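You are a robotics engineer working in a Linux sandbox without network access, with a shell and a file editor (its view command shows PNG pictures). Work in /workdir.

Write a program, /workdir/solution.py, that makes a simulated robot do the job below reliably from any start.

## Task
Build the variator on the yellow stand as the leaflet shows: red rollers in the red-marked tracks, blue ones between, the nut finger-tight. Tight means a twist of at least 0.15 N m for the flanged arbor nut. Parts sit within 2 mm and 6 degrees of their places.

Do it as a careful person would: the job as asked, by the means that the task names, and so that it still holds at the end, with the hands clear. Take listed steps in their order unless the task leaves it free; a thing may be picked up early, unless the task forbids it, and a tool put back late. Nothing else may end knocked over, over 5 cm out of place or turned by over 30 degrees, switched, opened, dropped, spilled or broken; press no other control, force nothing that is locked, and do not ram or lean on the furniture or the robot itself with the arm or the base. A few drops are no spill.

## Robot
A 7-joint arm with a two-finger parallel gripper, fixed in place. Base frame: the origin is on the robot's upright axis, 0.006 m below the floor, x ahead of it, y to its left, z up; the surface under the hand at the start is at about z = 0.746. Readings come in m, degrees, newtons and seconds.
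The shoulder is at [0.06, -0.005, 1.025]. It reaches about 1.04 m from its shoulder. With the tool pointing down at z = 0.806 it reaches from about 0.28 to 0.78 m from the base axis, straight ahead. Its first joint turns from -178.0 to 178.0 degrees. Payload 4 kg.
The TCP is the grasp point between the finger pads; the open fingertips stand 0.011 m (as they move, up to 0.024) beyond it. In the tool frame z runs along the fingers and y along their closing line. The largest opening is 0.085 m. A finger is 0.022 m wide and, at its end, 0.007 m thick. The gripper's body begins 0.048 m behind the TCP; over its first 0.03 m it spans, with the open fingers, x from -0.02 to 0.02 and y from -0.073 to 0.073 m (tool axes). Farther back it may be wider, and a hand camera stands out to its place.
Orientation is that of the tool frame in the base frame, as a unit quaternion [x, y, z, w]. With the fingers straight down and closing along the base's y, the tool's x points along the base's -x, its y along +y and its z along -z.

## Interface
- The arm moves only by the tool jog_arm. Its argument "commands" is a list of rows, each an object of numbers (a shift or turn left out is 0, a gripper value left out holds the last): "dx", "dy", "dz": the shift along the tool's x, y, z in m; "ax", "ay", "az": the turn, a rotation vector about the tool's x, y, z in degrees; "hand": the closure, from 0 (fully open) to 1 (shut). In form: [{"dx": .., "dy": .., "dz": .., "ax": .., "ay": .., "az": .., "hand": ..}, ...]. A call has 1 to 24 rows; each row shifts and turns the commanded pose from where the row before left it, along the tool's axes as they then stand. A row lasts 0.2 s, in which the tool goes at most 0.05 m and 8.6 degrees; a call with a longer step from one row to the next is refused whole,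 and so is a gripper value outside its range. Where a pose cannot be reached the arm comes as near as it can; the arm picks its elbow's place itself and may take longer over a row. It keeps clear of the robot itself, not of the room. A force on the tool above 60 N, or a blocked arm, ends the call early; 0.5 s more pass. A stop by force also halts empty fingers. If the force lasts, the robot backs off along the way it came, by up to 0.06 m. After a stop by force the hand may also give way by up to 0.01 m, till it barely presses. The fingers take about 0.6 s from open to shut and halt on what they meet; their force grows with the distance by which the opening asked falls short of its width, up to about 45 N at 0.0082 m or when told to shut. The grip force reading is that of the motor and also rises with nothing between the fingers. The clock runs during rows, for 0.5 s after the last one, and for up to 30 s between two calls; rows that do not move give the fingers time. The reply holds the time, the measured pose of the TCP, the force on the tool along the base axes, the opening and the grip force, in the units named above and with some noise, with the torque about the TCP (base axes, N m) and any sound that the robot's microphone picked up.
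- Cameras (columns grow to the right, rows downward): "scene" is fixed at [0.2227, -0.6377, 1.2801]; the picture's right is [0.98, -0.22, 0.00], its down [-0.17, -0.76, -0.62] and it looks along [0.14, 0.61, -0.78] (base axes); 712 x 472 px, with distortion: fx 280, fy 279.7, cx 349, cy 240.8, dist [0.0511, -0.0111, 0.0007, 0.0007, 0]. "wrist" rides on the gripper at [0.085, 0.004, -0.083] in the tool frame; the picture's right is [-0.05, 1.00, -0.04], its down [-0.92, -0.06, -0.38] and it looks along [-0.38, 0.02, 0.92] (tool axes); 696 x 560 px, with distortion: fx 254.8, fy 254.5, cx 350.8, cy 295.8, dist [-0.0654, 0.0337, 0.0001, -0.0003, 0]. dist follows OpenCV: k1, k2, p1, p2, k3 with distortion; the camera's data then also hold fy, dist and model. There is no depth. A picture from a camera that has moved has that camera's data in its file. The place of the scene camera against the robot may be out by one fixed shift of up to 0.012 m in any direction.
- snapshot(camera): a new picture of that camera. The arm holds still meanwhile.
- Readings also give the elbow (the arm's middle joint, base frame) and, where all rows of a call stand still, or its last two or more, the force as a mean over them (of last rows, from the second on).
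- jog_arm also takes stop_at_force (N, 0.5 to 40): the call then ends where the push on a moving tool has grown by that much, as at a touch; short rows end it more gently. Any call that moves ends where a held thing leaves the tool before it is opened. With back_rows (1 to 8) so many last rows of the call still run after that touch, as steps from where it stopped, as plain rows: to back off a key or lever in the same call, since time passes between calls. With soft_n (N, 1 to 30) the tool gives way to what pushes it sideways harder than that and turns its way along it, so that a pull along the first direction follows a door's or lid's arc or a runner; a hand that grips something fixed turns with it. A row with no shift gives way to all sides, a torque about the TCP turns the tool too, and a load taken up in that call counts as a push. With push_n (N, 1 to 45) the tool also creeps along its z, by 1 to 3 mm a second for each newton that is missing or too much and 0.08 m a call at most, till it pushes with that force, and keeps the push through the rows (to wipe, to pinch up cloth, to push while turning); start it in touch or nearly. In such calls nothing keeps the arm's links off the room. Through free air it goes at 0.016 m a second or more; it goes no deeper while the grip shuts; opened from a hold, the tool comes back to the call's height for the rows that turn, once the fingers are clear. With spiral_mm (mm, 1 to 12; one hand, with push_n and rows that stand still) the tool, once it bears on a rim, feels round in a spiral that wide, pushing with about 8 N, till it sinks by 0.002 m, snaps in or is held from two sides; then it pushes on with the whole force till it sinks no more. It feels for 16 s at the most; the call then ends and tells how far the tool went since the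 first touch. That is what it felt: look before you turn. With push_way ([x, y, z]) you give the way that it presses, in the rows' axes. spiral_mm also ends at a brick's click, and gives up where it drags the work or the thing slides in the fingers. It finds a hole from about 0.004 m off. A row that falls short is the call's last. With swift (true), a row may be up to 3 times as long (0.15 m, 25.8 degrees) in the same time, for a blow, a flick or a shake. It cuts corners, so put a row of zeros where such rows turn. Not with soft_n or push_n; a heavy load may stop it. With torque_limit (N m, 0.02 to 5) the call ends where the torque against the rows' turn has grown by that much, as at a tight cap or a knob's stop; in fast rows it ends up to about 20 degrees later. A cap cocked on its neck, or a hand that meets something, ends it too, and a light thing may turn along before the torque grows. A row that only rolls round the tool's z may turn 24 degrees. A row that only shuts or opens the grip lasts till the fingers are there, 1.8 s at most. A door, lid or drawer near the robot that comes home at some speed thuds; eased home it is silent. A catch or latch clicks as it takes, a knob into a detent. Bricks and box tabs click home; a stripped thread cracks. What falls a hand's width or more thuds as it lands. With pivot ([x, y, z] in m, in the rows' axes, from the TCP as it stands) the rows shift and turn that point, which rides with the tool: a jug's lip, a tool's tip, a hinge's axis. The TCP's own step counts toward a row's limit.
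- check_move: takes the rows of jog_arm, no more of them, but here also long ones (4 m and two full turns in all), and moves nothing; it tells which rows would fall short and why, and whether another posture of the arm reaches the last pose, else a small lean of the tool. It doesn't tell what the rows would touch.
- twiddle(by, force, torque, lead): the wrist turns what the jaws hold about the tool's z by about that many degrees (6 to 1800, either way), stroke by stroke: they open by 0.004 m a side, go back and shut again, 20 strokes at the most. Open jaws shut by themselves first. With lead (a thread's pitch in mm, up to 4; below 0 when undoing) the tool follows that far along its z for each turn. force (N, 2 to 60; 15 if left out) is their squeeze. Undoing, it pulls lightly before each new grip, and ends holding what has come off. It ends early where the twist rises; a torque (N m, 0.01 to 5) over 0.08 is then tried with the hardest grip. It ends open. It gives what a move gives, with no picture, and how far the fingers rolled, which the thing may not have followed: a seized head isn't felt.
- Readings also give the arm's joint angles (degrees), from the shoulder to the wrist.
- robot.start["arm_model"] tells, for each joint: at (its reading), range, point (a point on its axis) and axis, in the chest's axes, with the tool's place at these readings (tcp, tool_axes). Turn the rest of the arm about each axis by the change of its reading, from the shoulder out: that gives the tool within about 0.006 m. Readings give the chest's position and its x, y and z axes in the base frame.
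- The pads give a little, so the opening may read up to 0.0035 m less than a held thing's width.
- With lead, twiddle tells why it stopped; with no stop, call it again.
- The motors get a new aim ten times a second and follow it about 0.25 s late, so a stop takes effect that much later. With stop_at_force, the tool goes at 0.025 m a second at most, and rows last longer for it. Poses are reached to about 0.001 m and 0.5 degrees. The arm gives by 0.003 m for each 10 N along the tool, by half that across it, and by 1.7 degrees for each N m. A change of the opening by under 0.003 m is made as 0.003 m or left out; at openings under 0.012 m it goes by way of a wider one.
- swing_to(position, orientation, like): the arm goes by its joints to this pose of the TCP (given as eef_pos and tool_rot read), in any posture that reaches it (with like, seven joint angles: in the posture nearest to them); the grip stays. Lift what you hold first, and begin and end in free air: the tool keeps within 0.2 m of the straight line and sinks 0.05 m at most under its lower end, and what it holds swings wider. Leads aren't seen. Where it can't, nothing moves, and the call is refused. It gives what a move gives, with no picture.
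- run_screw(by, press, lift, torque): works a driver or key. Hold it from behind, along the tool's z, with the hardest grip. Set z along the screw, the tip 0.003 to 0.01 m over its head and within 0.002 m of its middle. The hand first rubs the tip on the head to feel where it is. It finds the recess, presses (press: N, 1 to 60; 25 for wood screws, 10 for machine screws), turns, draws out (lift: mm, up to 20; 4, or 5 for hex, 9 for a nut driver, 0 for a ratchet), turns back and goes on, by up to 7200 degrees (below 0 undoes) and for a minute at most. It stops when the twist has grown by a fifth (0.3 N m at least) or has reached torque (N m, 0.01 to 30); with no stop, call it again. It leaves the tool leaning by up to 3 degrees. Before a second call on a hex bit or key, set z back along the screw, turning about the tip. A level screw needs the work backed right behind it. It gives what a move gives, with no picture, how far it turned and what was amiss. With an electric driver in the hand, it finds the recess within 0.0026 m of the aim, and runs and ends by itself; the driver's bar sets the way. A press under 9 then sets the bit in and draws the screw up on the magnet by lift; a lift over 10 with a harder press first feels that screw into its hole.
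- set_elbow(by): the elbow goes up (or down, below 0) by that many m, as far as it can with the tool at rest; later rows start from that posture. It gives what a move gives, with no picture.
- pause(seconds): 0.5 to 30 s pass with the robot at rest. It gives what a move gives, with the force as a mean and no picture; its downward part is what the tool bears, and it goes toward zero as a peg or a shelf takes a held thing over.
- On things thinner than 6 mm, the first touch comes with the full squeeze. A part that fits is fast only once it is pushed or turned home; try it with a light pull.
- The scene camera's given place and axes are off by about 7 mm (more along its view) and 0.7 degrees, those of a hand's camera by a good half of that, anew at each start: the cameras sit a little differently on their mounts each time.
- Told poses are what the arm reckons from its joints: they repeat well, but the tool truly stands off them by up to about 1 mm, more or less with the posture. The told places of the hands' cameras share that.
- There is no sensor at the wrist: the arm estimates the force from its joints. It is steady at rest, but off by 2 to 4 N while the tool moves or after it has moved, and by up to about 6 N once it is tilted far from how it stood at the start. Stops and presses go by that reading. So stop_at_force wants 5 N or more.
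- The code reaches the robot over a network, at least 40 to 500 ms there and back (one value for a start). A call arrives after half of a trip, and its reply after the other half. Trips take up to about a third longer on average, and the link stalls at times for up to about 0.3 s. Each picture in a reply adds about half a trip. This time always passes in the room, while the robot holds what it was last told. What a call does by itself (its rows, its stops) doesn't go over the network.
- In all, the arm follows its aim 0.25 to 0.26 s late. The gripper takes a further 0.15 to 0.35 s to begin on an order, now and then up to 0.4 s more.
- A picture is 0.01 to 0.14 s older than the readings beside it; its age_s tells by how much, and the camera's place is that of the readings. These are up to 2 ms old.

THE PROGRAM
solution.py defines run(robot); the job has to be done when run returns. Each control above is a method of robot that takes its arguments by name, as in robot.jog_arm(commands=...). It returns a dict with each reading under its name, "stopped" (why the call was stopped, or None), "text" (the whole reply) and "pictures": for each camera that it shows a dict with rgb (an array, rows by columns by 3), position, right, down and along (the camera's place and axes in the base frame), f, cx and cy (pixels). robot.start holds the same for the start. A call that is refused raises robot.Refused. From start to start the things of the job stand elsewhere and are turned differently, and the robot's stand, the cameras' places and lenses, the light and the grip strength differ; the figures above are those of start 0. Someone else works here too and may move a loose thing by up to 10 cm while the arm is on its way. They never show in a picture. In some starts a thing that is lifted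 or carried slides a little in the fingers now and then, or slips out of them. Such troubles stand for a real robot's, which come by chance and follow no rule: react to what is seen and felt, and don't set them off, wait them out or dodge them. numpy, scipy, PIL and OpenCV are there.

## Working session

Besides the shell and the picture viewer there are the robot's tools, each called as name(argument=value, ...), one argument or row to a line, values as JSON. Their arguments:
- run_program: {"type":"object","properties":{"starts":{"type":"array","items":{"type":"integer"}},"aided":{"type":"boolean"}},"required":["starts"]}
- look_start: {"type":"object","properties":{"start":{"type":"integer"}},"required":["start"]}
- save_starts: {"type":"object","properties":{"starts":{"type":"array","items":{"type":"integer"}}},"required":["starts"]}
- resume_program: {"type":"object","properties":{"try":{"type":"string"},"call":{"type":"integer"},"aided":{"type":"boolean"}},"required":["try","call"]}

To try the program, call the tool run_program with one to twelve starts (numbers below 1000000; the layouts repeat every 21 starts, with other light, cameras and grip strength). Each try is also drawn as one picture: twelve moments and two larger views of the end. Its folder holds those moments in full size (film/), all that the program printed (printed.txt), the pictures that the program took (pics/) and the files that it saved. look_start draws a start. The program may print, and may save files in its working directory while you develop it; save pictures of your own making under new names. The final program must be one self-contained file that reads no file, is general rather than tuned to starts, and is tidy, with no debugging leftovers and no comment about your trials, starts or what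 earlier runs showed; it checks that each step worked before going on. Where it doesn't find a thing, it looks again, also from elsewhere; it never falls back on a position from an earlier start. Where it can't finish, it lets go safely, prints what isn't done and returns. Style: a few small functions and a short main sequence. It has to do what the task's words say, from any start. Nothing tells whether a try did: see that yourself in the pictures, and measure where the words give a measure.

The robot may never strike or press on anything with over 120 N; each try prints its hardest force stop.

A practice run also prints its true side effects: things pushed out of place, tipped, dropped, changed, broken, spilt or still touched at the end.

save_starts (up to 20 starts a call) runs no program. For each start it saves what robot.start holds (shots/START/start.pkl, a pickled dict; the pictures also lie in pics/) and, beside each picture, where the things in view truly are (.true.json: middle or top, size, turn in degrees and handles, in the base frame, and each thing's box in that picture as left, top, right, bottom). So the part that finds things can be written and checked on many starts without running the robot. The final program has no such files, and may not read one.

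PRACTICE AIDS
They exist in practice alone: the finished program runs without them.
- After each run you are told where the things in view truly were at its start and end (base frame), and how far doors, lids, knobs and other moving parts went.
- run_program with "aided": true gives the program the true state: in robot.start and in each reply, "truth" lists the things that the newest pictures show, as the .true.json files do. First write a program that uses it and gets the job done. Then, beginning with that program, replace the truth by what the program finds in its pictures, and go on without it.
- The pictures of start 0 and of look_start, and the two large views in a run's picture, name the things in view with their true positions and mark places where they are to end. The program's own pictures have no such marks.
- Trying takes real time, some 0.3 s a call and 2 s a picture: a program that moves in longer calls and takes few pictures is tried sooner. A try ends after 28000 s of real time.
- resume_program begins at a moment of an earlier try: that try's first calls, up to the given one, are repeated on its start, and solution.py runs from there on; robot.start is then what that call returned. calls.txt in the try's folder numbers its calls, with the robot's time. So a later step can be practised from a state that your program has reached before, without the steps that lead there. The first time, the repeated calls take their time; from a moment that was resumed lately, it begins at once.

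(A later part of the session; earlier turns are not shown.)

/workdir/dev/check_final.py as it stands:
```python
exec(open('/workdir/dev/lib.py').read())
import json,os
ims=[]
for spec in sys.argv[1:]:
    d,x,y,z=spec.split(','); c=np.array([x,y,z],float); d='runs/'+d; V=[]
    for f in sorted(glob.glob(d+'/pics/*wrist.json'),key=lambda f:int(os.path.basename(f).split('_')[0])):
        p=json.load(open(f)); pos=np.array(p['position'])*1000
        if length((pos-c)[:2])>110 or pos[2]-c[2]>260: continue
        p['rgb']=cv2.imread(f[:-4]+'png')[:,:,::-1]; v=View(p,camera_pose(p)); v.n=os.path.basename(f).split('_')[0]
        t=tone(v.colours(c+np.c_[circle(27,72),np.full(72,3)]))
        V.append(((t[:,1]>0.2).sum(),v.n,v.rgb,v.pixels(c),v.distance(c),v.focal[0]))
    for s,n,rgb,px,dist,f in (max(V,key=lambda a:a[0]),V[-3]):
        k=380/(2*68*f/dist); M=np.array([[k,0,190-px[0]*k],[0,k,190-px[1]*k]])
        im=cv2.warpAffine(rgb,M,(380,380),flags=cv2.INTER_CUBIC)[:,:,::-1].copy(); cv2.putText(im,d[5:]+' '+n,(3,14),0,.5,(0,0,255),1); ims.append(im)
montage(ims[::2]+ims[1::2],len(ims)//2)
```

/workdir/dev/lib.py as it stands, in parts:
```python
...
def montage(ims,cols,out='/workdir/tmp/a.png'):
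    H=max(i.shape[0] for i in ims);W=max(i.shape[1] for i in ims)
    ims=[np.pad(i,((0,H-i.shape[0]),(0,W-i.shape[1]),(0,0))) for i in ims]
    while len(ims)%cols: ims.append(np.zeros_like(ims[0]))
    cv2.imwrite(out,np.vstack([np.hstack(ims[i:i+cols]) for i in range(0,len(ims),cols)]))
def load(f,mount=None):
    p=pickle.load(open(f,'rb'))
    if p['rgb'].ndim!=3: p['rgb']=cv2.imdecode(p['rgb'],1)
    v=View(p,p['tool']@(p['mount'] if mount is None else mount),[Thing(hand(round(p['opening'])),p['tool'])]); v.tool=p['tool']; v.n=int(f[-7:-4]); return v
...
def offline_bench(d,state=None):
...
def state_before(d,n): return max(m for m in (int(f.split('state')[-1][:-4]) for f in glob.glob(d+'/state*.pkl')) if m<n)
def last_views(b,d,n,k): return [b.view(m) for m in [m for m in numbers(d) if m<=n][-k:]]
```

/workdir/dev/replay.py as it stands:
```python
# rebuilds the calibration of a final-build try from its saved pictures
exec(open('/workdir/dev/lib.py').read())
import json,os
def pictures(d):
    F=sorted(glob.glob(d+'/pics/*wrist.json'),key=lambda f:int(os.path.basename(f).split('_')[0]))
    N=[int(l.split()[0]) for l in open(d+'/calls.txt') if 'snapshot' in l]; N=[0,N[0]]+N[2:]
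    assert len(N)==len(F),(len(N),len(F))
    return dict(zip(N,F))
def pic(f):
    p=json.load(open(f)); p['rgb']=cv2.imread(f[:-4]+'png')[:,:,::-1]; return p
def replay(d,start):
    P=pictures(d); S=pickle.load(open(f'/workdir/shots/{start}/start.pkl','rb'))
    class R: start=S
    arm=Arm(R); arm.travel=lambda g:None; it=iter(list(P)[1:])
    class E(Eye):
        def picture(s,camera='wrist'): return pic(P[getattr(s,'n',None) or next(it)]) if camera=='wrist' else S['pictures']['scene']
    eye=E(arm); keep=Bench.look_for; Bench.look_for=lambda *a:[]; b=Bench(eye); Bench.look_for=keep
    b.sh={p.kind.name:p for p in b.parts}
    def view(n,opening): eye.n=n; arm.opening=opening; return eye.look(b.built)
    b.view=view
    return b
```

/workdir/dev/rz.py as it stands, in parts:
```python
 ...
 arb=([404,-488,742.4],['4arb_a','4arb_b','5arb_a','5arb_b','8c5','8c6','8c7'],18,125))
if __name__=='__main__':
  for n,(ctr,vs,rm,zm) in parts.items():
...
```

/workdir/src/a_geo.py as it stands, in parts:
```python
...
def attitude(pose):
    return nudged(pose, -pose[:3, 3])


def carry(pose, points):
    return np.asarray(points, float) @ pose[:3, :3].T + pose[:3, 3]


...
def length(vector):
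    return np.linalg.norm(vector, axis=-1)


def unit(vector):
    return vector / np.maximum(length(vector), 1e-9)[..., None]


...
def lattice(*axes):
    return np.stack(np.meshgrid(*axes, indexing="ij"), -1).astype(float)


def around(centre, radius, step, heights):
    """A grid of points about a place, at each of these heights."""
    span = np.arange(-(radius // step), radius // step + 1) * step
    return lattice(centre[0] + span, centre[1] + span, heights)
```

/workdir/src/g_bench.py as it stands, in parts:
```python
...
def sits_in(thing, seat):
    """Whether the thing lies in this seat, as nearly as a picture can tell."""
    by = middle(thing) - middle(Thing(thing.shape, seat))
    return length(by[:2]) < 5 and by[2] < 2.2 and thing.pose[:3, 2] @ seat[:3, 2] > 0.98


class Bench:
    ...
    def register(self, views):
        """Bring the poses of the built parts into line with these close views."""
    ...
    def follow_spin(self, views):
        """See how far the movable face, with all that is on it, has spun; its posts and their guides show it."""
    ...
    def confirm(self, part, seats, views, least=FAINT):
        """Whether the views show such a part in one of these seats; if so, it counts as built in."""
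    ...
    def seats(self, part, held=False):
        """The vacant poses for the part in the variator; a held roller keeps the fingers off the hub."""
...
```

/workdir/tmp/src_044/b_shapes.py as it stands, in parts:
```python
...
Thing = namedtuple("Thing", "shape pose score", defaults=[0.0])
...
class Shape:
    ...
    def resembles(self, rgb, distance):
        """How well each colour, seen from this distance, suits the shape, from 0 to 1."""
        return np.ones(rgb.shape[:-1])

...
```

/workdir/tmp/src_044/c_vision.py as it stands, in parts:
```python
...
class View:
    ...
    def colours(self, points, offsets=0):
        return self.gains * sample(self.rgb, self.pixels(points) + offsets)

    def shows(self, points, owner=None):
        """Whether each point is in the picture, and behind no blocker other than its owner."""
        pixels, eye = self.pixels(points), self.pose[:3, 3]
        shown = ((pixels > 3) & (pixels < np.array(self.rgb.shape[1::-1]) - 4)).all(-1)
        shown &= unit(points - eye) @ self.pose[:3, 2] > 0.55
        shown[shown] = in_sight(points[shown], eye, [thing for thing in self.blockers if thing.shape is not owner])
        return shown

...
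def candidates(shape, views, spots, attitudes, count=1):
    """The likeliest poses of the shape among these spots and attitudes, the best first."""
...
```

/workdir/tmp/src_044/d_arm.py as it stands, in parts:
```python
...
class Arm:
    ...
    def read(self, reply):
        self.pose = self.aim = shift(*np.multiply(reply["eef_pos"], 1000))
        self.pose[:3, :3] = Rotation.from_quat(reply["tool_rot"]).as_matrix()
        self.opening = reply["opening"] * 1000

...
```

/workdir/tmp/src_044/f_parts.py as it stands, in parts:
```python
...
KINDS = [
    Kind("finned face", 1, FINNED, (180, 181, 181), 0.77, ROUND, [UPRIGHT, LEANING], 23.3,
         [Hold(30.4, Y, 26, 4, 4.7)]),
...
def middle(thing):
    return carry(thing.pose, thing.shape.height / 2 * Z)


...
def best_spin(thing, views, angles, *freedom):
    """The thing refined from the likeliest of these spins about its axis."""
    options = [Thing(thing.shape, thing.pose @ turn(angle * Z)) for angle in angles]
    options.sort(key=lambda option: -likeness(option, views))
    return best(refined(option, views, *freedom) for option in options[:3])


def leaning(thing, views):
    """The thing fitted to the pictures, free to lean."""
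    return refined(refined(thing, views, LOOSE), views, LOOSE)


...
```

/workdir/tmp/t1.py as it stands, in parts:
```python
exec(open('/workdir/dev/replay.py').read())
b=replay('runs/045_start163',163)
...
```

View /workdir/tmp/a.png

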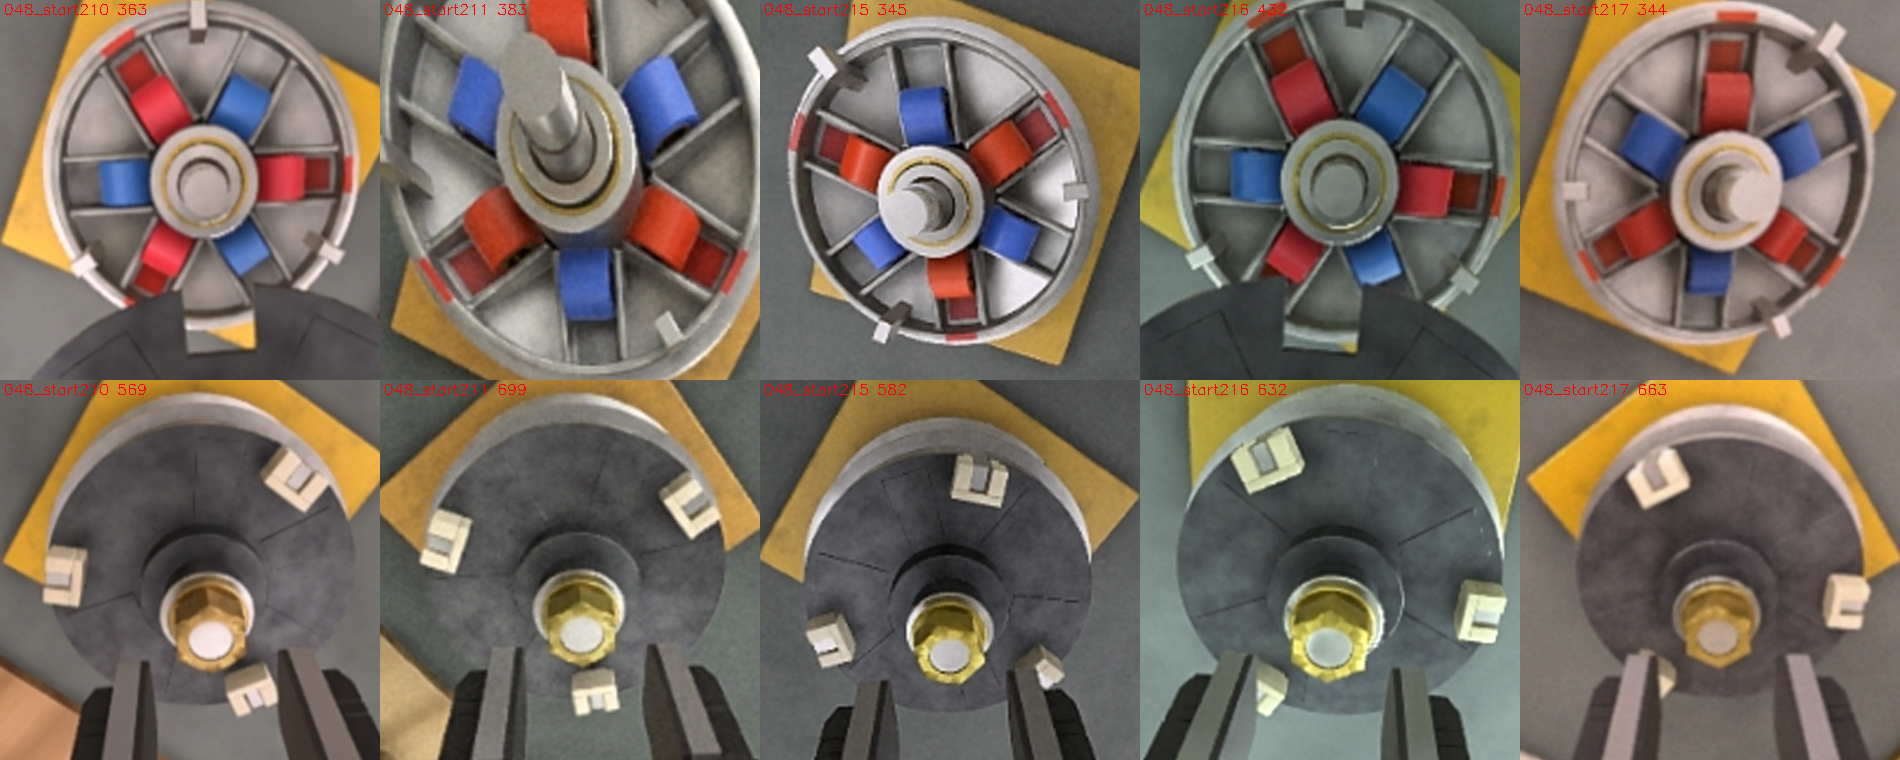

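run_program(
  starts=[213,218,219,220,228],
)

```text
start 213: the program ran to its end; ended at 924 s after 519 calls; force stops 0; side effects: none; picture: runs/049_start213/film.png
truly, at the start (base frame, m): finned drive face middle [0.672, -0.317, 0.773], turned -104.0 degrees; brass shim middle [0.15, -0.546, 0.768], turned -135.0 degrees; long sliding boss middle [0.455, -0.255, 0.778], turned 113.0 degrees; movable drive face middle [0.562, -0.395, 0.778], turned -126.0 degrees; red weight roller middle [0.304, -0.632, 0.768], turned 60.0 degrees; blue weight roller middle [0.174, -0.611, 0.768], turned -99.0 degrees; red weight roller middle [0.267, -0.641, 0.768], turned 90.0 degrees; blue weight roller middle [0.237, -0.576, 0.768], turned 150.0 degrees; red weight roller middle [0.28, -0.591, 0.768], turned 116.0 degrees; blue weight roller middle [0.243, -0.678, 0.768], turned -23.0 degrees; notched ramp plate middle [0.587, -0.209, 0.775], turned -153.0 degrees; slide guide middle [0.305, -0.671, 0.766], turned -133.0 degrees; slide guide middle [0.278, -0.726, 0.766], turned 151.0 degrees; slide guide middle [0.231, -0.628, 0.766], turned 36.0 degrees; short spacer collar middle [0.244, -0.537, 0.756], turned 32.0 degrees; arbor washer middle [0.081, -0.665, 0.769], turned 41.0 degrees
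truly, at the end (base frame, m): finned drive face middle [0.382, -0.488, 0.787], turned -134.0 degrees; movable drive face middle [0.381, -0.488, 0.822], turned -68.0 degrees; notched ramp plate middle [0.381, -0.488, 0.838], turned 172.0 degrees; slide guide middle [0.398, -0.53, 0.837], turned -68.0 degrees; slide guide middle [0.409, -0.453, 0.837], turned 53.0 degrees; slide guide middle [0.336, -0.482, 0.837], turned 173.0 degrees; short spacer collar middle [0.381, -0.488, 0.85], turned 47.0 degrees; arbor washer middle [0.381, -0.489, 0.857], turned 76.0 degrees; flanged arbor nut middle [0.382, -0.488, 0.865], turned -43.0 degrees; variator arbor middle [0.382, -0.488, 0.81], turned 174.0 degrees; roller board middle [0.188, -0.656, 0.76], turned -120.0 degrees; pulley board middle [0.577, -0.301, 0.764], turned -144.0 degrees; variator leaflet middle [0.609, -0.696, 0.882], turned -137.0 degrees
The variator is built and its nut is tight.

start 218: the program ran to its end; ended at 1220 s after 543 calls; force stops 0; side effects: none; picture: runs/049_start218/film.png
truly, at the start (base frame, m): finned drive face middle [0.621, -0.275, 0.763], turned 57.0 degrees; brass shim middle [0.128, -0.491, 0.759], turned 46.0 degrees; long sliding boss middle [0.32, -0.25, 0.768], turned 40.0 degrees; movable drive face middle [0.446, -0.36, 0.768], turned 40.0 degrees; red weight roller middle [0.146, -0.641, 0.758], turned 43.0 degrees; blue weight roller middle [0.208, -0.63, 0.758], turned 11.0 degrees; red weight roller middle [0.24, -0.603, 0.758], turned -45.0 degrees; blue weight roller middle [0.087, -0.507, 0.758], turned -68.0 degrees; red weight roller middle [0.178, -0.51, 0.758], turned 40.0 degrees; blue weight roller middle [0.145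, -0.693, 0.758], turned -50.0 degrees; notched ramp plate middle [0.479, -0.177, 0.765], turned -170.0 degrees; slide guide middle [0.148, -0.608, 0.756], turned 119.0 degrees; slide guide middle [0.222, -0.575, 0.756], turned -141.0 degrees; slide guide middle [0.172, -0.556, 0.756], turned 104.0 degrees; short spacer collar middle [0.056, -0.673, 0.755], turned 28.0 degrees; arbor washer middle [0.024, -0.578, 0.759], turned -153.0 degrees
truly, at the end (base frame, m): finned drive face middle [0.336, -0.496, 0.777], turned 22.0 degrees; movable drive face middle [0.336, -0.496, 0.812], turned -18.0 degrees; notched ramp plate middle [0.336, -0.496, 0.827], turned -139.0 degrees; slide guide middle [0.303, -0.526, 0.826], turned -138.0 degrees; slide guide middle [0.378, -0.511, 0.826], turned -19.0 degrees; slide guide middle [0.327, -0.454, 0.826], turned 102.0 degrees; short spacer collar middle [0.335, -0.496, 0.839], turned 48.0 degrees; arbor washer middle [0.335, -0.497, 0.846], turned -128.0 degrees; flanged arbor nut middle [0.336, -0.497, 0.853], turned -143.0 degrees; variator arbor middle [0.336, -0.497, 0.8], turned -131.0 degrees; pulley board middle [0.465, -0.268, 0.755], turned -147.0 degrees; roller board middle [0.128, -0.606, 0.751], turned -140.0 degrees; variator leaflet middle [0.472, -0.71, 0.873], turned -150.0 degrees
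The blue roller is not in yet: it is not where it was seen.
The variator is built and its nut is tight.

start 219: the program ran to its end; ended at 1551 s after 935 calls; force stops 0; side effects: none; picture: runs/049_start219/film.png
truly, at the start (base frame, m): finned drive face middle [0.755, -0.1, 0.763], turned -64.0 degrees; brass shim middle [0.359, -0.41, 0.758], turned -138.0 degrees; long sliding boss middle [0.574, -0.131, 0.768], turned -4.0 degrees; movable drive face middle [0.664, -0.198, 0.768], turned 62.0 degrees; red weight roller middle [0.303, -0.439, 0.757], turned 95.0 degrees; blue weight roller middle [0.428, -0.575, 0.757], turned -115.0 degrees; red weight roller middle [0.454, -0.546, 0.757], turned 88.0 degrees; blue weight roller middle [0.457, -0.476, 0.757], turned -124.0 degrees; red weight roller middle [0.453, -0.618, 0.757], turned 76.0 degrees; blue weight roller middle [0.377, -0.531, 0.757], turned -114.0 degrees; notched ramp plate middle [0.652, -0.012, 0.765], turned -129.0 degrees; slide guide middle [0.467, -0.513, 0.755], turned -123.0 degrees; slide guide middle [0.406, -0.513, 0.755], turned -80.0 degrees; slide guide middle [0.344, -0.381, 0.755], turned 47.0 degrees; short spacer collar middle [0.336, -0.577, 0.754], turned 51.0 degrees; arbor washer middle [0.279, -0.52, 0.758], turned -127.0 degrees
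truly, at the end (base frame, m): finned drive face middle [0.566, -0.386, 0.777], turned -95.0 degrees; long sliding boss middle [0.566, -0.385, 0.811], turned -24.0 degrees; movable drive face middle [0.567, -0.386, 0.811], turned 6.0 degrees; red weight roller middle [0.543, -0.376, 0.81], turned 156.0 degrees; blue weight roller middle [0.428, -0.575, 0.757], turned -115.0 degrees; red weight roller middle [0.404, -0.365, 0.747], turned 91.0 degrees; blue weight roller middle [0.457, -0.476, 0.757], turned -124.0 degrees; red weight roller middle [0.453, -0.618, 0.757], turned 76.0 degrees; blue weight roller middle [0.377, -0.531, 0.757], turned -114.0 degrees; notched ramp plate middle [0.652, -0.012, 0.765], turned -129.0 degrees; slide guide middle [0.467, -0.513, 0.755], turned -123.0 degrees; slide guide middle [0.406, -0.513, 0.755], turned -80.0 degrees; slide guide middle [0.344, -0.381, 0.755], turned 47.0 degrees; short spacer collar middle [0.336, -0.577, 0.754], turned 51.0 degrees; arbor washer middle [0.279, -0.52, 0.758], turned -127.0 degrees; flanged arbor nut middle [0.352, -0.479, 0.755], turned -51.0 degrees
The movable face is not in yet: it slipped out of the fingers.
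The red roller is not in yet: it does not go in.
The red roller is not in yet: it does not go in.
The red roller is not in yet: it does not go in.
The red roller is not in yet: it does not go in.
The red roller is not in yet: it does not go in.
The red roller is not in yet: it does not go in.
The red roller is not in yet: it does not go in.
The red roller is not in yet: it does not go in.
The red roller is not in yet: it does not go in.
The red roller is not in yet: it does not go in.
The red roller is not in yet: it does not go in.
The red roller is not in yet: it does not go in.
The red roller is not in yet: it does not go in.
Stopped (red roller: it does not go in). Not done: red roller, blue roller, ramp plate, slide guide, collar, washer, nut, tightening.

start 220: the program ran to its end; ended at 1046 s after 555 calls; force stops 0; side effects: none; picture: runs/049_start220/film.png
truly, at the start (base frame, m): finned drive face middle [0.709, -0.23, 0.758], turned -68.0 degrees; brass shim middle [0.232, -0.565, 0.753], turned -111.0 degrees; long sliding boss middle [0.542, -0.24, 0.763], turned 136.0 degrees; movable drive face middle [0.621, -0.331, 0.763], turned -79.0 degrees; red weight roller middle [0.397, -0.619, 0.752], turned -18.0 degrees; blue weight roller middle [0.354, -0.681, 0.753], turned -9.0 degrees; red weight roller middle [0.296, -0.587, 0.753], turned 162.0 degrees; blue weight roller middle [0.329, -0.565, 0.753], turned 42.0 degrees; red weight roller middle [0.316, -0.612, 0.753], turned -154.0 degrees; blue weight roller middle [0.311, -0.697, 0.753], turned -18.0 degrees; notched ramp plate middle [0.603, -0.146, 0.76], turned 100.0 degrees; slide guide middle [0.354, -0.644, 0.751], turned -23.0 degrees; slide guide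 middle [0.378, -0.592, 0.751], turned -73.0 degrees; slide guide middle [0.351, -0.711, 0.751], turned 174.0 degrees; short spacer collar middle [0.272, -0.614, 0.75], turned 148.0 degrees; arbor washer middle [0.188, -0.693, 0.754], turned -85.0 degrees
truly, at the end (base frame, m): finned drive face middle [0.428, -0.453, 0.772], turned -103.0 degrees; movable drive face middle [0.427, -0.452, 0.807], turned -155.0 degrees; notched ramp plate middle [0.428, -0.452, 0.822], turned 84.0 degrees; slide guide middle [0.387, -0.47, 0.821], turned -156.0 degrees; slide guide middle [0.463, -0.477, 0.821], turned -36.0 degrees; slide guide middle [0.432, -0.408, 0.821], turned 85.0 degrees; short spacer collar middle [0.427, -0.452, 0.834], turned 166.0 degrees; arbor washer middle [0.428, -0.453, 0.841], turned -58.0 degrees; flanged arbor nut middle [0.427, -0.452, 0.848], turned 43.0 degrees; variator arbor middle [0.427, -0.452, 0.794], turned -153.0 degrees; pulley board middle [0.615, -0.236, 0.749], turned -131.0 degrees; roller board middle [0.289, -0.664, 0.746], turned -109.0 degrees; variator leaflet middle [0.678, -0.679, 0.868], turned -126.0 degrees
The slide guide is not in yet: it is not where it was seen.
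The nut is not in yet: it has turned in the fingers.
The variator is built and its nut is tight.

start 228: the program ran to its end; ended at 1159 s after 521 calls; force stops 0; side effects: none; picture: runs/049_start228/film.png
truly, at the start (base frame, m): finned drive face middle [0.797, -0.194, 0.765], turned 104.0 degrees; brass shim middle [0.356, -0.472, 0.761], turned 41.0 degrees; long sliding boss middle [0.655, -0.22, 0.77], turned 50.0 degrees; movable drive face middle [0.719, -0.294, 0.77], turned -156.0 degrees; red weight roller middle [0.345, -0.619, 0.76], turned 58.0 degrees; blue weight roller middle [0.282, -0.622, 0.76], turned 98.0 degrees; blue weight roller middle [0.391, -0.555, 0.76], turned 144.0 degrees; red weight roller middle [0.323, -0.599, 0.76], turned -59.0 degrees; blue weight roller middle [0.41, -0.63, 0.76], turned -120.0 degrees; notched ramp plate middle [0.693, -0.12, 0.767], turned 74.0 degrees; slide guide middle [0.467, -0.57, 0.758], turned -44.0 degrees; slide guide middle [0.439, -0.524, 0.758], turned -136.0 degrees; slide guide middle [0.385, -0.421, 0.75], turned -93.0 degrees; short spacer collar middle [0.349, -0.69, 0.757], turned -80.0 degrees; arbor washer middle [0.267, -0.565, 0.761], turned -126.0 degrees; flanged arbor nut middle [0.4, -0.498, 0.758], turned -49.0 degrees
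truly, at the end (base frame, m): finned drive face middle [0.569, -0.43, 0.778], turned 81.0 degrees; movable drive face middle [0.569, -0.431, 0.811], turned -137.0 degrees; notched ramp plate middle [0.569, -0.431, 0.826], turned -17.0 degrees; slide guide middle [0.537, -0.459, 0.825], turned -137.0 degrees; slide guide middle [0.609, -0.443, 0.825], turned -18.0 degrees; slide guide middle [0.56, -0.389, 0.825], turned 103.0 degrees; arbor washer middle [0.569, -0.431, 0.844], turned -98.0 degrees; flanged arbor nut middle [0.569, -0.43, 0.851], turned -75.0 degrees; variator arbor middle [0.569, -0.43, 0.8], turned -131.0 degrees; pulley board middle [0.709, -0.205, 0.757], turned -128.0 degrees; roller board middle [0.366, -0.579, 0.753], turned -133.0 degrees; variator leaflet middle [0.77, -0.612, 0.876], turned -119.0 degrees
The variator is built and its nut is tight.
```

```bash
cd /workdir; cp solution.py tmp/final_048.py; rm -rf tmp/src_048; cp -r src tmp/src_048
awk '{printf "%s", substr($4,1,2)=="sn"?"P":substr($4,1,1)}' runs/049_start219/calls.txt | cut -c1-420; echo; head -3 runs/049_start219/calls.txt; grep -n snapshot runs/049_start219/calls.txt | awk '{printf "%s ", $1}' | cut -c1-600; python3 dev/check_final.py 049_start213,381,-488,822 049_start218,336,-496,812 049_start219,567,-386,811 049_start220,427,-452,807 049_start228,569,-431,811
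```

```text
PPPsPsPsPsPsPsPsPsPsPsPsPsPsjjPjjPjjjjjsPjPjjjjjjPjjPjPjsjjPjjPjjjjjsPjPjjjjjPjjPjPjsjjPjjPjjjjjsPjPjjjjjPjjPjPjsjjPjjPjjjjjjsPsPsPsjjPjjPjjjjjsPjPjjjjjPjjPjPjsjjPjjPjjjjjsPjPjjjjjPjjPjPjsjjPjjPjjjjjsPjPjjjjjjjjjjjjjjjjjjjjjjjjjjjjjjjjjjjsjjjjjjsjjPjjPjjjjjsPjPjjjjjjjjjjjjjjjjjjjjjjjjjjjjjjjjjjjsjjjjjjsjjPjjPjjjjjsPjPjjjjjjjjjjjjjjjjjjjjjjjjjjjjjjjjjjjsjjjjjjsjjPjjPjjjjjsPjPjjjjjjjjjjjjjjjjjjjjjjjjjjjjjjjjjjjsjjjjjjs

1 0.1 s snapshot
2 0.6 s snapshot
3 0.9 s snapshot
1:1 2:2 3:3 5:5 7:7 9:9 11:11 13:13 15:15 17:17 19:19 21:21 23:23 25:25 27:27 31:31 34:34 41:41 43:43 50:50 53:53 55:55 60:60 63:63 70:70 72:72 78:78 81:81 83:83 88:88 91:91 98:98 100:100 106:106 109:109 111:111 116:116 119:119 127:127 129:129 131:131 135:135 138:138 145:145 147:147 153:153 156:156 158:158 163:163 166:166 173:173 175:175 181:181 184:184 186:186 191:191 194:194 201:201 203:203 249:249 252:252 259:259 261:261 307:307 310:310 317:317 319:319 365:365 368:368 375:375 377:377 423:423 426:426 433:433 435:435 481:481 484:484 491:491 493:493 539:539 542:542 549:549 551:551 597:597 600:
```

save_starts(
  starts=[219],
)

```text
shots/219: start.pkl, pics/000_scene.true.json, pics/000_wrist.true.json
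```

View /workdir/tmp/a.png

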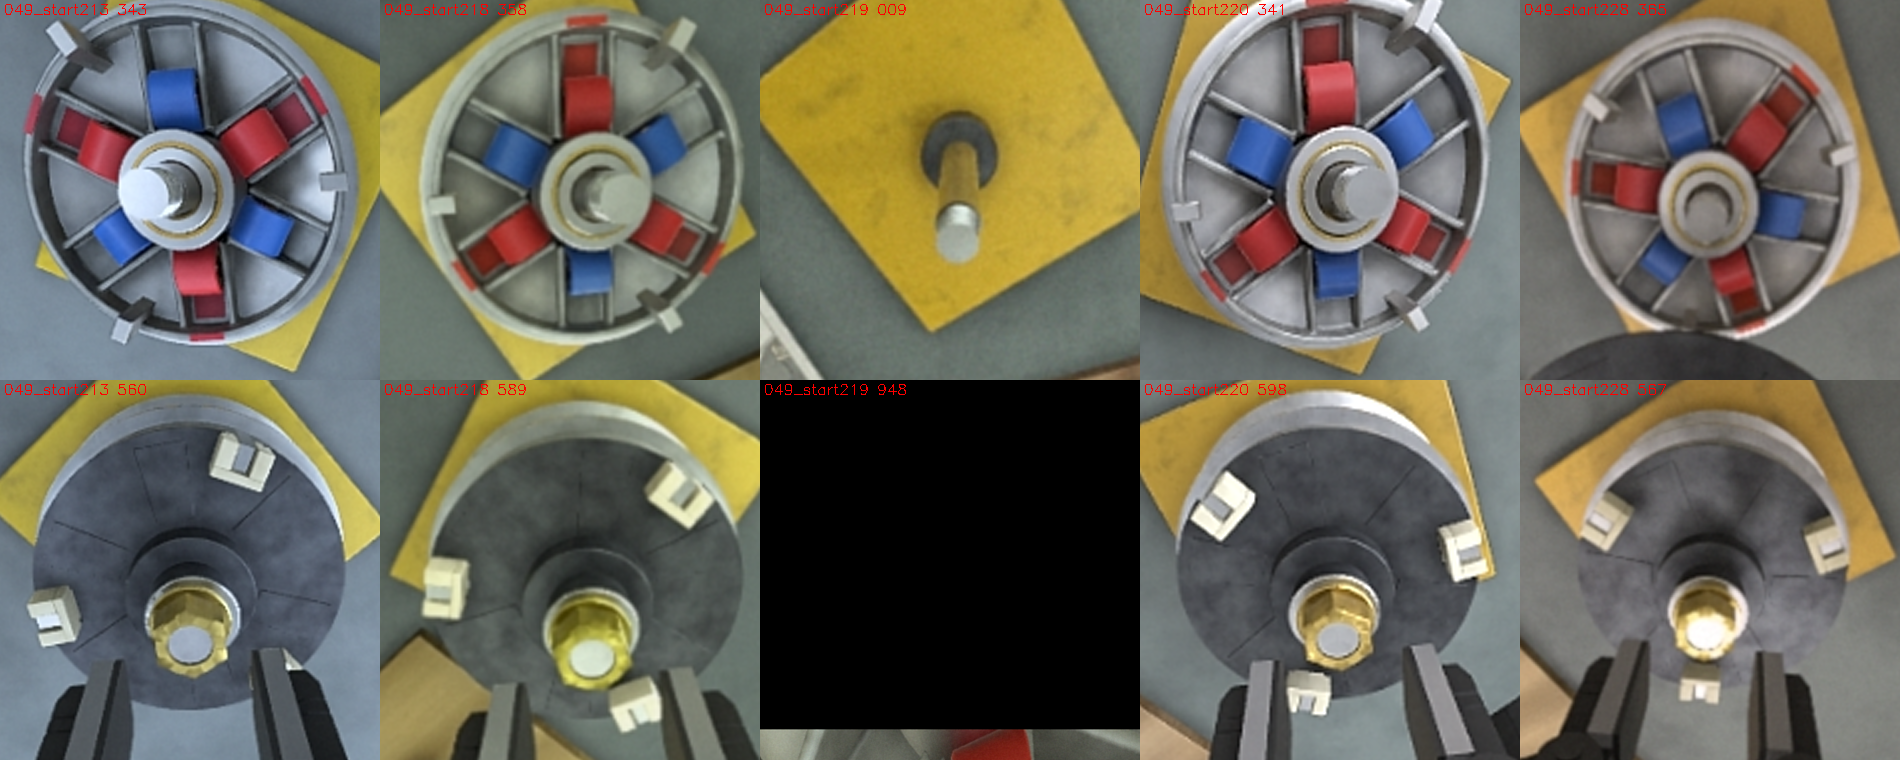

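```bash
cd /workdir; cat > tmp/t219.py <<'EOF'
exec(open('/workdir/dev/replay.py').read())
d='runs/049_start219'; P=pictures(d)
ims=[]
for n in (175,181,184,186,201,203):
    im=cv2.imread(P[n][:-4]+'png'); cv2.putText(im,str(n),(5,20),0,.7,(0,0,255),2); ims.append(im[:520,60:660])
montage(ims,3)
EOF
python3 tmp/t219.py
```

```text
(no output)
```

View /workdir/tmp/a.png

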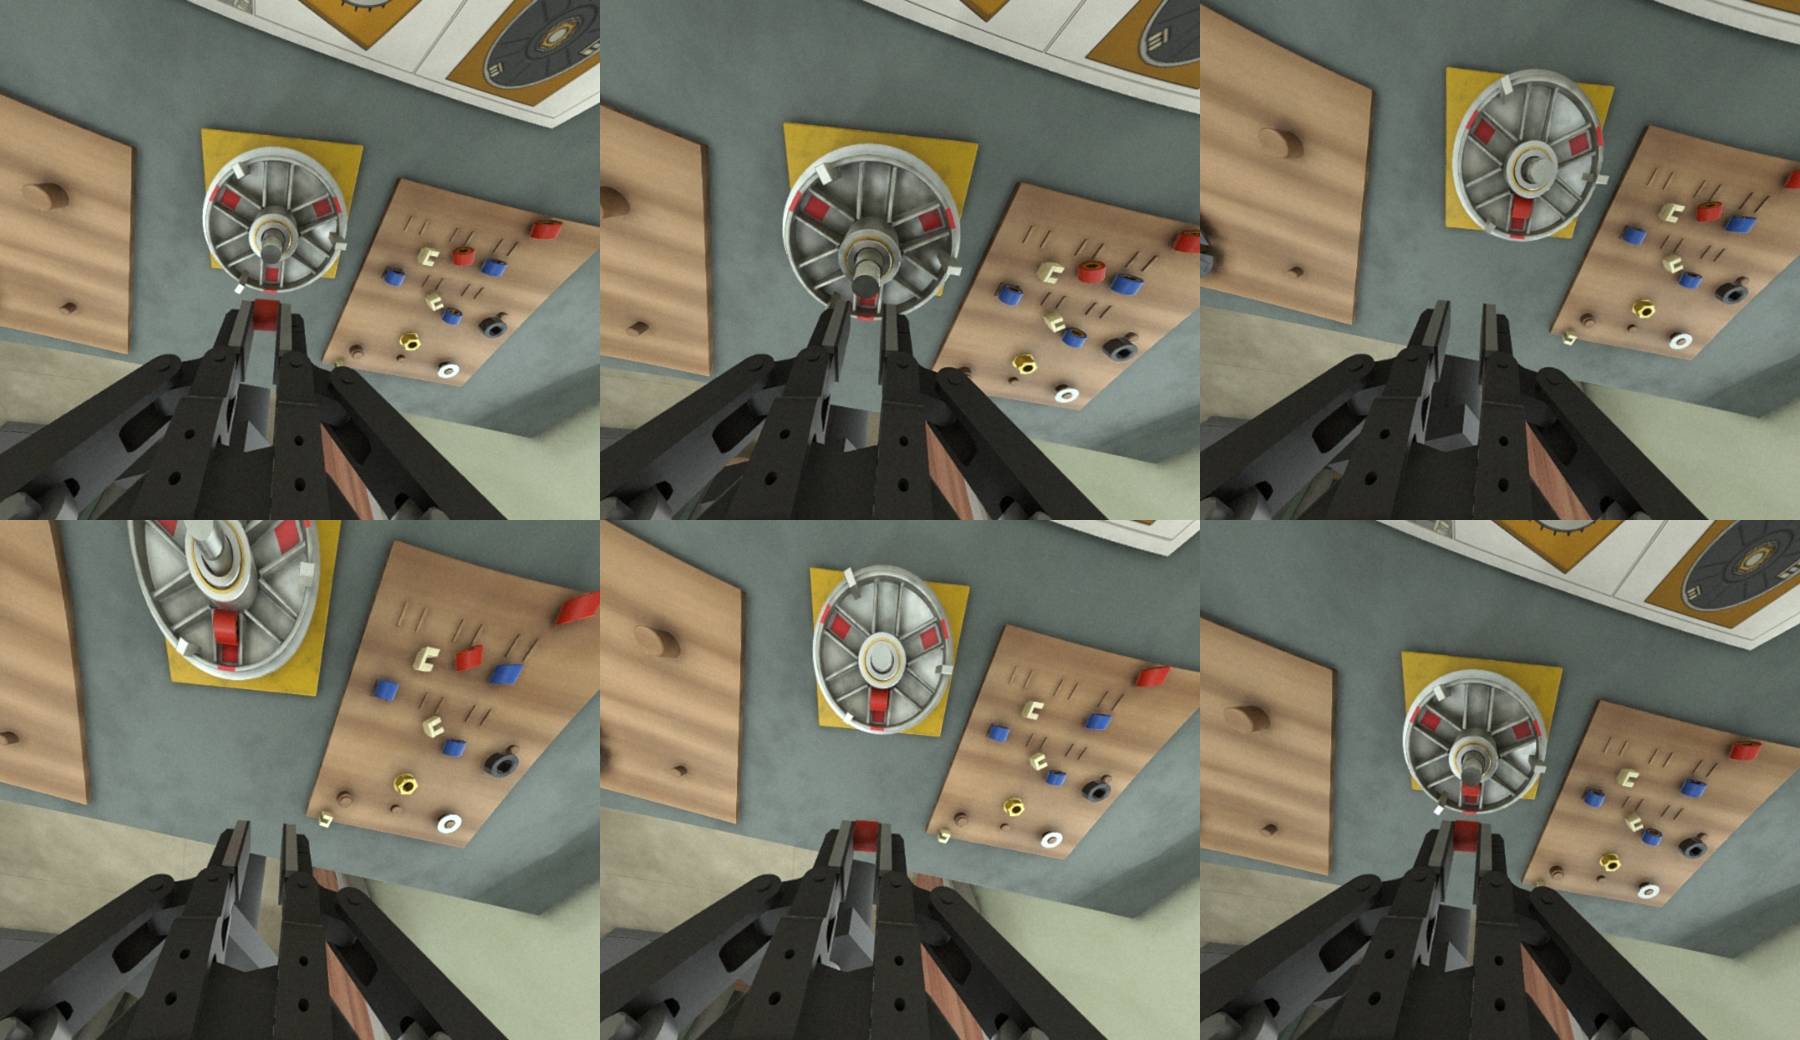

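```bash
cd /workdir; cat > tmp/t219.py <<'EOF'
exec(open('/workdir/dev/replay.py').read())
def rebuild(d,start,steps):
    b=replay(d,start)
    for name,ns,w in steps:
        part=b.sh[name]; V=[b.view(n,w) for n in ns]
        ok=b.confirm(part,b.seats(part),V); print(name,ok,round(b.built[-1].score,2))
    return b
if __name__=='__main__':
    b=rebuild('runs/049_start219',219,[('finned face',(50,53,55),33),('shim',(78,81,83),35),('boss',(106,109,111),27),('movable face',(153,156,158),37)])
    V=[b.view(n,13) for n in (173,175)]; b.register(V); b.follow_spin(V)
    part=b.sh['red roller']; V=[b.view(n,17) for n in (181,184,186)]
    for seat in b.seats(part):
        home=best_spin(Thing(part,seat),V,[0],(2,2,.3,.1,.1,3))
        spots=around(seat[:3,3],4,1,seat[2,3]+np.arange(12))
        free=leaning(*candidates(part,V,spots,[attitude(home.pose)]),V)
        print(middle(Thing(part,seat)).round(),round(home.score,2),round(free.score,2),sits_in(free,seat))
EOF
python3 tmp/t219.py
```

```text
finned face True 0.86
shim True 0.84
boss True 0.94
movable face True 1.01
[ 566. -410.  810.] 0.03 0.08 False
[ 566. -410.  810.] 0.03 0.19 False
[ 587. -371.  810.] 0.36 0.19 False
[ 587. -371.  810.] 0.36 0.37 True
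[ 543. -372.  810.] 0.57 0.56 True
[ 543. -372.  810.] 0.57 0.52 True
```

```bash
cd /workdir; cat > dev/census_test.py <<'EOF'
exec(open('/workdir/dev/lib.py').read())
import re
cv2.setNumThreads(1)
def variants(thing,views):
    part=thing.shape; out=[]
    c=middle(thing); R=thing.pose[:3,:3]
    core=carry(thing.pose,part.size*lattice([-4,0,4],[-4,0,4],[4,7,10]).reshape(-1,3))
    side=unit(np.cross(R[:,2],Z))
    top=np.array([c+part.size*(a*R[:,2]+8.3*(np.cos(t)*Z+np.sin(t)*side)) for a in (-4,0,4) for t in np.radians([-40,-20,0,20,40])])
    for pts in (carry(thing.pose,part.body),core,top):
        S=np.array([v.shows(pts,part) for v in views]); C=np.array([part.resembles(v.colours(pts),999)>0.5 for v in views])
        seen=S.any(0); ok=(C|~S).all(0)&seen
        out.append(ok.sum()/max(seen.sum(),1) if seen.mean()>.3 else -1)
    return out
if __name__=='__main__':
  i,n=int(sys.argv[1]),int(sys.argv[2]); R=[]
  for d in sorted(glob.glob('/workdir/runs/03[5-9]_*')+glob.glob('/workdir/runs/04[03]_*'))[i::n]:
    kind=None; S=sorted(int(f.split('state')[-1][:-4]) for f in glob.glob(d+'/state*.pkl')); b=None
    for l in open(d+'/log.txt'):
        if 'ATTEMPT' in l: kind=' '.join(l.split()[2:])
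        what='confirm' if ('  confirm' in l or 'NOT CONF' in l) else 'line' if '  face' in l else None
        if kind and what and ('roller' in kind or (kind=='ramp plate' and what=='line')):
            m=int(re.match(r'\[(\d+)\]',l)[1]); later=[s for s in S if s>=m]
            if not later: continue
            try: b=b or offline_bench(d,later[0])
            except Exception as e: continue
            after=pickle.load(open(f'{d}/state{later[0]:03d}.pkl','rb'))['built']; before=pickle.load(open(f'{d}/state{state_before(d,m):03d}.pkl','rb'))['built']
            now=[Thing(b.sh[k],p) for k,p in (after if what=='confirm' else after[:len(before)])]
            V=last_views(b,d,m,3 if what=='confirm' else 2); b.built=now[:5]
            for name in ('red roller','blue roller'):
                part=b.sh[name]
                for seat in b.seats(part)[::2]:
                    t=Thing(part,seat); truth=any(length(middle(t)-middle(o))<8 for o in now[5:])
                    R.append((d,m,what if kind!='ramp plate' else 'ramp',name,truth,variants(t,V)))
  pickle.dump(R,open(f'/workdir/tmp/census{i}.pkl','wb'))
EOF
(timeout 560 python3 dev/census_test.py 0 2 &  timeout 560 python3 dev/census_test.py 1 2; wait); cat > tmp/cs.py <<'EOF'
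import pickle,numpy as np
np.set_printoptions(precision=2,suppress=True,linewidth=200)
R=sum((pickle.load(open(f'/workdir/tmp/census{i}.pkl','rb')) for i in (0,1)),[])
for what in ('confirm','line','ramp'):
  for name in ('red roller','blue roller'):
    for k in range(len(R[0][5])):
        P=np.array([r[5][k] for r in R if r[2:5]==(what,name,True)]); N=np.array([r[5][k] for r in R if r[2:5]==(what,name,False)])
        print(what,name,k,len(P),'hidden',(P<0).sum(),'pos',np.sort(P[P>=0])[:6],len(N),'neg',np.sort(N)[-6:])
EOF
python3 tmp/cs.py
```

```text
confirm red roller 0 531 hidden 0 pos [0.   0.   0.42 0.44 0.44 0.47] 105 neg [0.12 0.12 0.12 0.12 0.16 0.16]
confirm red roller 1 531 hidden 0 pos [0.   0.   0.48 0.56 0.56 0.56] 105 neg [0. 0. 0. 0. 0. 0.]
confirm red roller 2 531 hidden 0 pos [0.   0.   0.6  0.67 0.73 0.73] 105 neg [0.07 0.07 0.07 0.07 0.07 0.07]
confirm blue roller 0 213 hidden 0 pos [0.   0.42 0.43 0.48 0.5  0.55] 423 neg [0. 0. 0. 0. 0. 0.]
confirm blue roller 1 213 hidden 0 pos [0.   0.41 0.48 0.63 0.67 0.7 ] 423 neg [0. 0. 0. 0. 0. 0.]
confirm blue roller 2 213 hidden 0 pos [0.   0.53 0.73 0.73 0.73 0.73] 423 neg [0. 0. 0. 0. 0. 0.]
line red roller 0 420 hidden 0 pos [0.55 0.56 0.57 0.58 0.59 0.62] 210 neg [0.27 0.29 0.32 0.33 0.33 0.37]
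line red roller 1 420 hidden 0 pos [0.78 0.78 0.81 0.81 0.81 0.81] 210 neg [0. 0. 0. 0. 0. 0.]
line red roller 2 420 hidden 0 pos [0.8  0.8  0.8  0.8  0.86 0.86] 210 neg [0.13 0.13 0.13 0.13 0.13 0.13]
line blue roller 0 105 hidden 0 pos [0.7  0.72 0.73 0.74 0.75 0.77] 525 neg [0. 0. 0. 0. 0. 0.]
line blue roller 1 105 hidden 0 pos [0.88 0.89 0.89 0.93 0.93 0.93] 525 neg [0. 0. 0. 0. 0. 0.]
line blue roller 2 105 hidden 0 pos [1. 1. 1. 1. 1. 1.] 525 neg [0. 0. 0. 0. 0. 0.]
ramp red roller 0 108 hidden 0 pos [0.53 0.57 0.65 0.66 0.69 0.69] 0 neg []
ramp red roller 1 108 hidden 0 pos [0.56 0.78 0.81 0.85 0.85 0.89] 0 neg []
ramp red roller 2 108 hidden 0 pos [0.6  0.8  0.87 0.87 0.87 0.87] 0 neg []
ramp blue roller 0 108 hidden 0 pos [0.62 0.68 0.69 0.69 0.7  0.71] 0 neg []
ramp blue roller 1 108 hidden 0 pos [0.67 0.74 0.78 0.78 0.78 0.81] 0 neg []
ramp blue roller 2 108 hidden 0 pos [0.8 0.8 0.8 0.8 0.8 0.8] 0 neg []
```

```bash
cd /workdir; python3 - <<'EOF'
import pickle,numpy as np
R=sum((pickle.load(open(f'/workdir/tmp/census{i}.pkl','rb')) for i in (0,1)),[])
for r in R:
    if r[4] and r[5][1]<0.6: print(r[:5],np.round(r[5],2))
EOF
dev/lg 038_start118 | sed -n '/^\[2[789][0-9]\]/,/^\[4[3-9][0-9]\]/p' | cut -c1-170 | head -70
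```

```text
('/workdir/runs/036_start113', 307, 'confirm', 'red roller', True) [0.74 0.59 0.8 ]
('/workdir/runs/036_start116', 333, 'confirm', 'red roller', True) [0.53 0.56 0.8 ]
('/workdir/runs/038_start118', 317, 'confirm', 'red roller', True) [0. 0. 0.]
('/workdir/runs/038_start118', 317, 'confirm', 'red roller', True) [0.42 0.48 0.87]
('/workdir/runs/038_start118', 317, 'confirm', 'blue roller', True) [0.55 0.41 1.  ]
('/workdir/runs/038_start118', 400, 'confirm', 'red roller', True) [0.5  0.56 1.  ]
('/workdir/runs/038_start118', 400, 'confirm', 'red roller', True) [0. 0. 0.]
('/workdir/runs/038_start118', 400, 'confirm', 'blue roller', True) [0.5  0.48 1.  ]
('/workdir/runs/038_start118', 400, 'confirm', 'blue roller', True) [0. 0. 0.]
('/workdir/runs/040_start131', 279, 'confirm', 'red roller', True) [0.79 0.56 0.8 ]
('/workdir/runs/036_start110', 299, 'confirm', 'red roller', True) [0.86 0.59 0.8 ]
('/workdir/runs/037_start109', 364, 'confirm', 'red roller', True) [0.87 0.59 0.87]
('/workdir/runs/040_start132', 358, 'ramp', 'red roller', True) [0.57 0.56 0.6 ]
[273] confirm [ 0.2 1.5 -0.1] 0.75 truth[ 0.1 -0.3 -0.2] t23 
[273] ATTEMPT blue roller
[273] grasp blue roller 0.86 [ 278.8 -623.1 16.7] r660 t90 | tilt 0 yaw -65 w 12.9 0s
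[281] grasp blue roller 1.04 [ 278.8 -622.4 16.6] r660 t90 truth[ 0.3 -0.5 -0.4] t0 | tilt 0 yaw -63 w 12.9 0s
[287] TEXT swing_to ['heard: thud', 'stopped: the held thing left the tool; the commanded pose is now the measured one']
[287] TROUBLE it slipped out of the fingers
[287] ATTEMPT blue roller
[287] SEEK
[294] look_for blue roller 7s MISSING
[301] look_for blue roller 7s MISSING
[317] look_for blue roller 13s MISSING
[317] NOT CONFIRMED [0.7 0.2 0.1] 0.00 0.00 -0.00 -0.00 truth[ 38.6 -14.4 -0.3] t23 FREE 0.00 [8.7 1.2 2.4] lean[ 0.3 -8.8] yaw-2.6
[317] WEAK 0.78 [ 413. -556. 3.] t0
[317] grasp blue roller 0.96 [ 272.9 -674.9 17.5] r708 t90 | tilt 0 yaw -76 w 12.9 0s
[324] grasp blue roller 1.17 [ 273. -674.8 16.8] r708 t90 truth[ 0.1 -0.1 -0.2] t0 | tilt 0 yaw -77 w 12.9 0s
[330] TEXT swing_to ['heard: thud', 'stopped: the held thing left the tool; the commanded pose is now the measured one']
[330] TROUBLE it slipped out of the fingers
[330] ATTEMPT blue roller
[330] SEEK
[337] look_for blue roller 5s 0.86 [ 330. -596. 17.] t90 
[337] grasp blue roller 0.86 [ 330.3 -595.7 17. ] r654 t90 | tilt 0 yaw -3 w 12.9 0s
[344] grasp blue roller 1.05 [ 330.1 -595.3 16.4] r654 t90 truth[ 0.6 0.4 -0.6] t2 | tilt 0 yaw -2 w 12.9 0s
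[350] TEXT swing_to ['heard: thud', 'stopped: the held thing left the tool; the commanded pose is now the measured one']
[350] TROUBLE it slipped out of the fingers
[350] ATTEMPT blue roller
[350] SEEK
[357] look_for blue roller 5s 0.83 [ 344. -576. 8.] t90 
[357] grasp blue roller 0.83 [ 344.4 -575.8 8. ] r642 t90 | tilt 0 yaw 66 w 12.9 0s
[364] grasp blue roller 1.03 [ 344.2 -575.5 9.6] r642 t90 truth[0.8 0.5 0.6] t90 | tilt 0 yaw 65 w 12.9 0s
[370] TEXT swing_to ['heard: thud', 'stopped: the held thing left the tool; the commanded pose is now the measured one']
[370] TROUBLE it slipped out of the fingers
[370] ATTEMPT blue roller
[370] SEEK
[377] look_for blue roller 7s MISSING
[384] look_for blue roller 7s MISSING
[400] look_for blue roller 11s MISSING
[400] NOT CONFIRMED [ 0.4 0.9 -0.1] 0.00 0.00 -0.00 -0.00 truth[ 39. -15.2 -0.1] t23 FREE 0.00 [ 8.3 -0.1 2.7] lean[ 0.2 -7.5] yaw-1.7
[400] WEAK 0.72 [ 372. -517. 10.] t84
[400] grasp blue roller 0.72 [ 372.2 -517. 9.7] r604 t84 | tilt 3 yaw -112 w 12.9 4s
[407] grasp blue roller 1.11 [ 371. -516.3 10.8] r603 t90 truth[-0.7 0.9 1.9] t64 | tilt 45 yaw 68 w 12.9 0s
[415] grasp blue roller 0.85 [ 371.6 -516.5 8.6] r603 t90 truth[ 0.5 0.5 -0.1] t64 | tilt 45 yaw 67 w 12.9 0s
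[424] register [ 0.3 0.9 -0.3]
[424] face [ 0.2 0.2 -0. ] [ 0. -0. -1.] 0.95 err -0.4 spin -3.5
[437] insert [13.6, 13.6, 13.7, 11.2, 13.6, -1.2]
```

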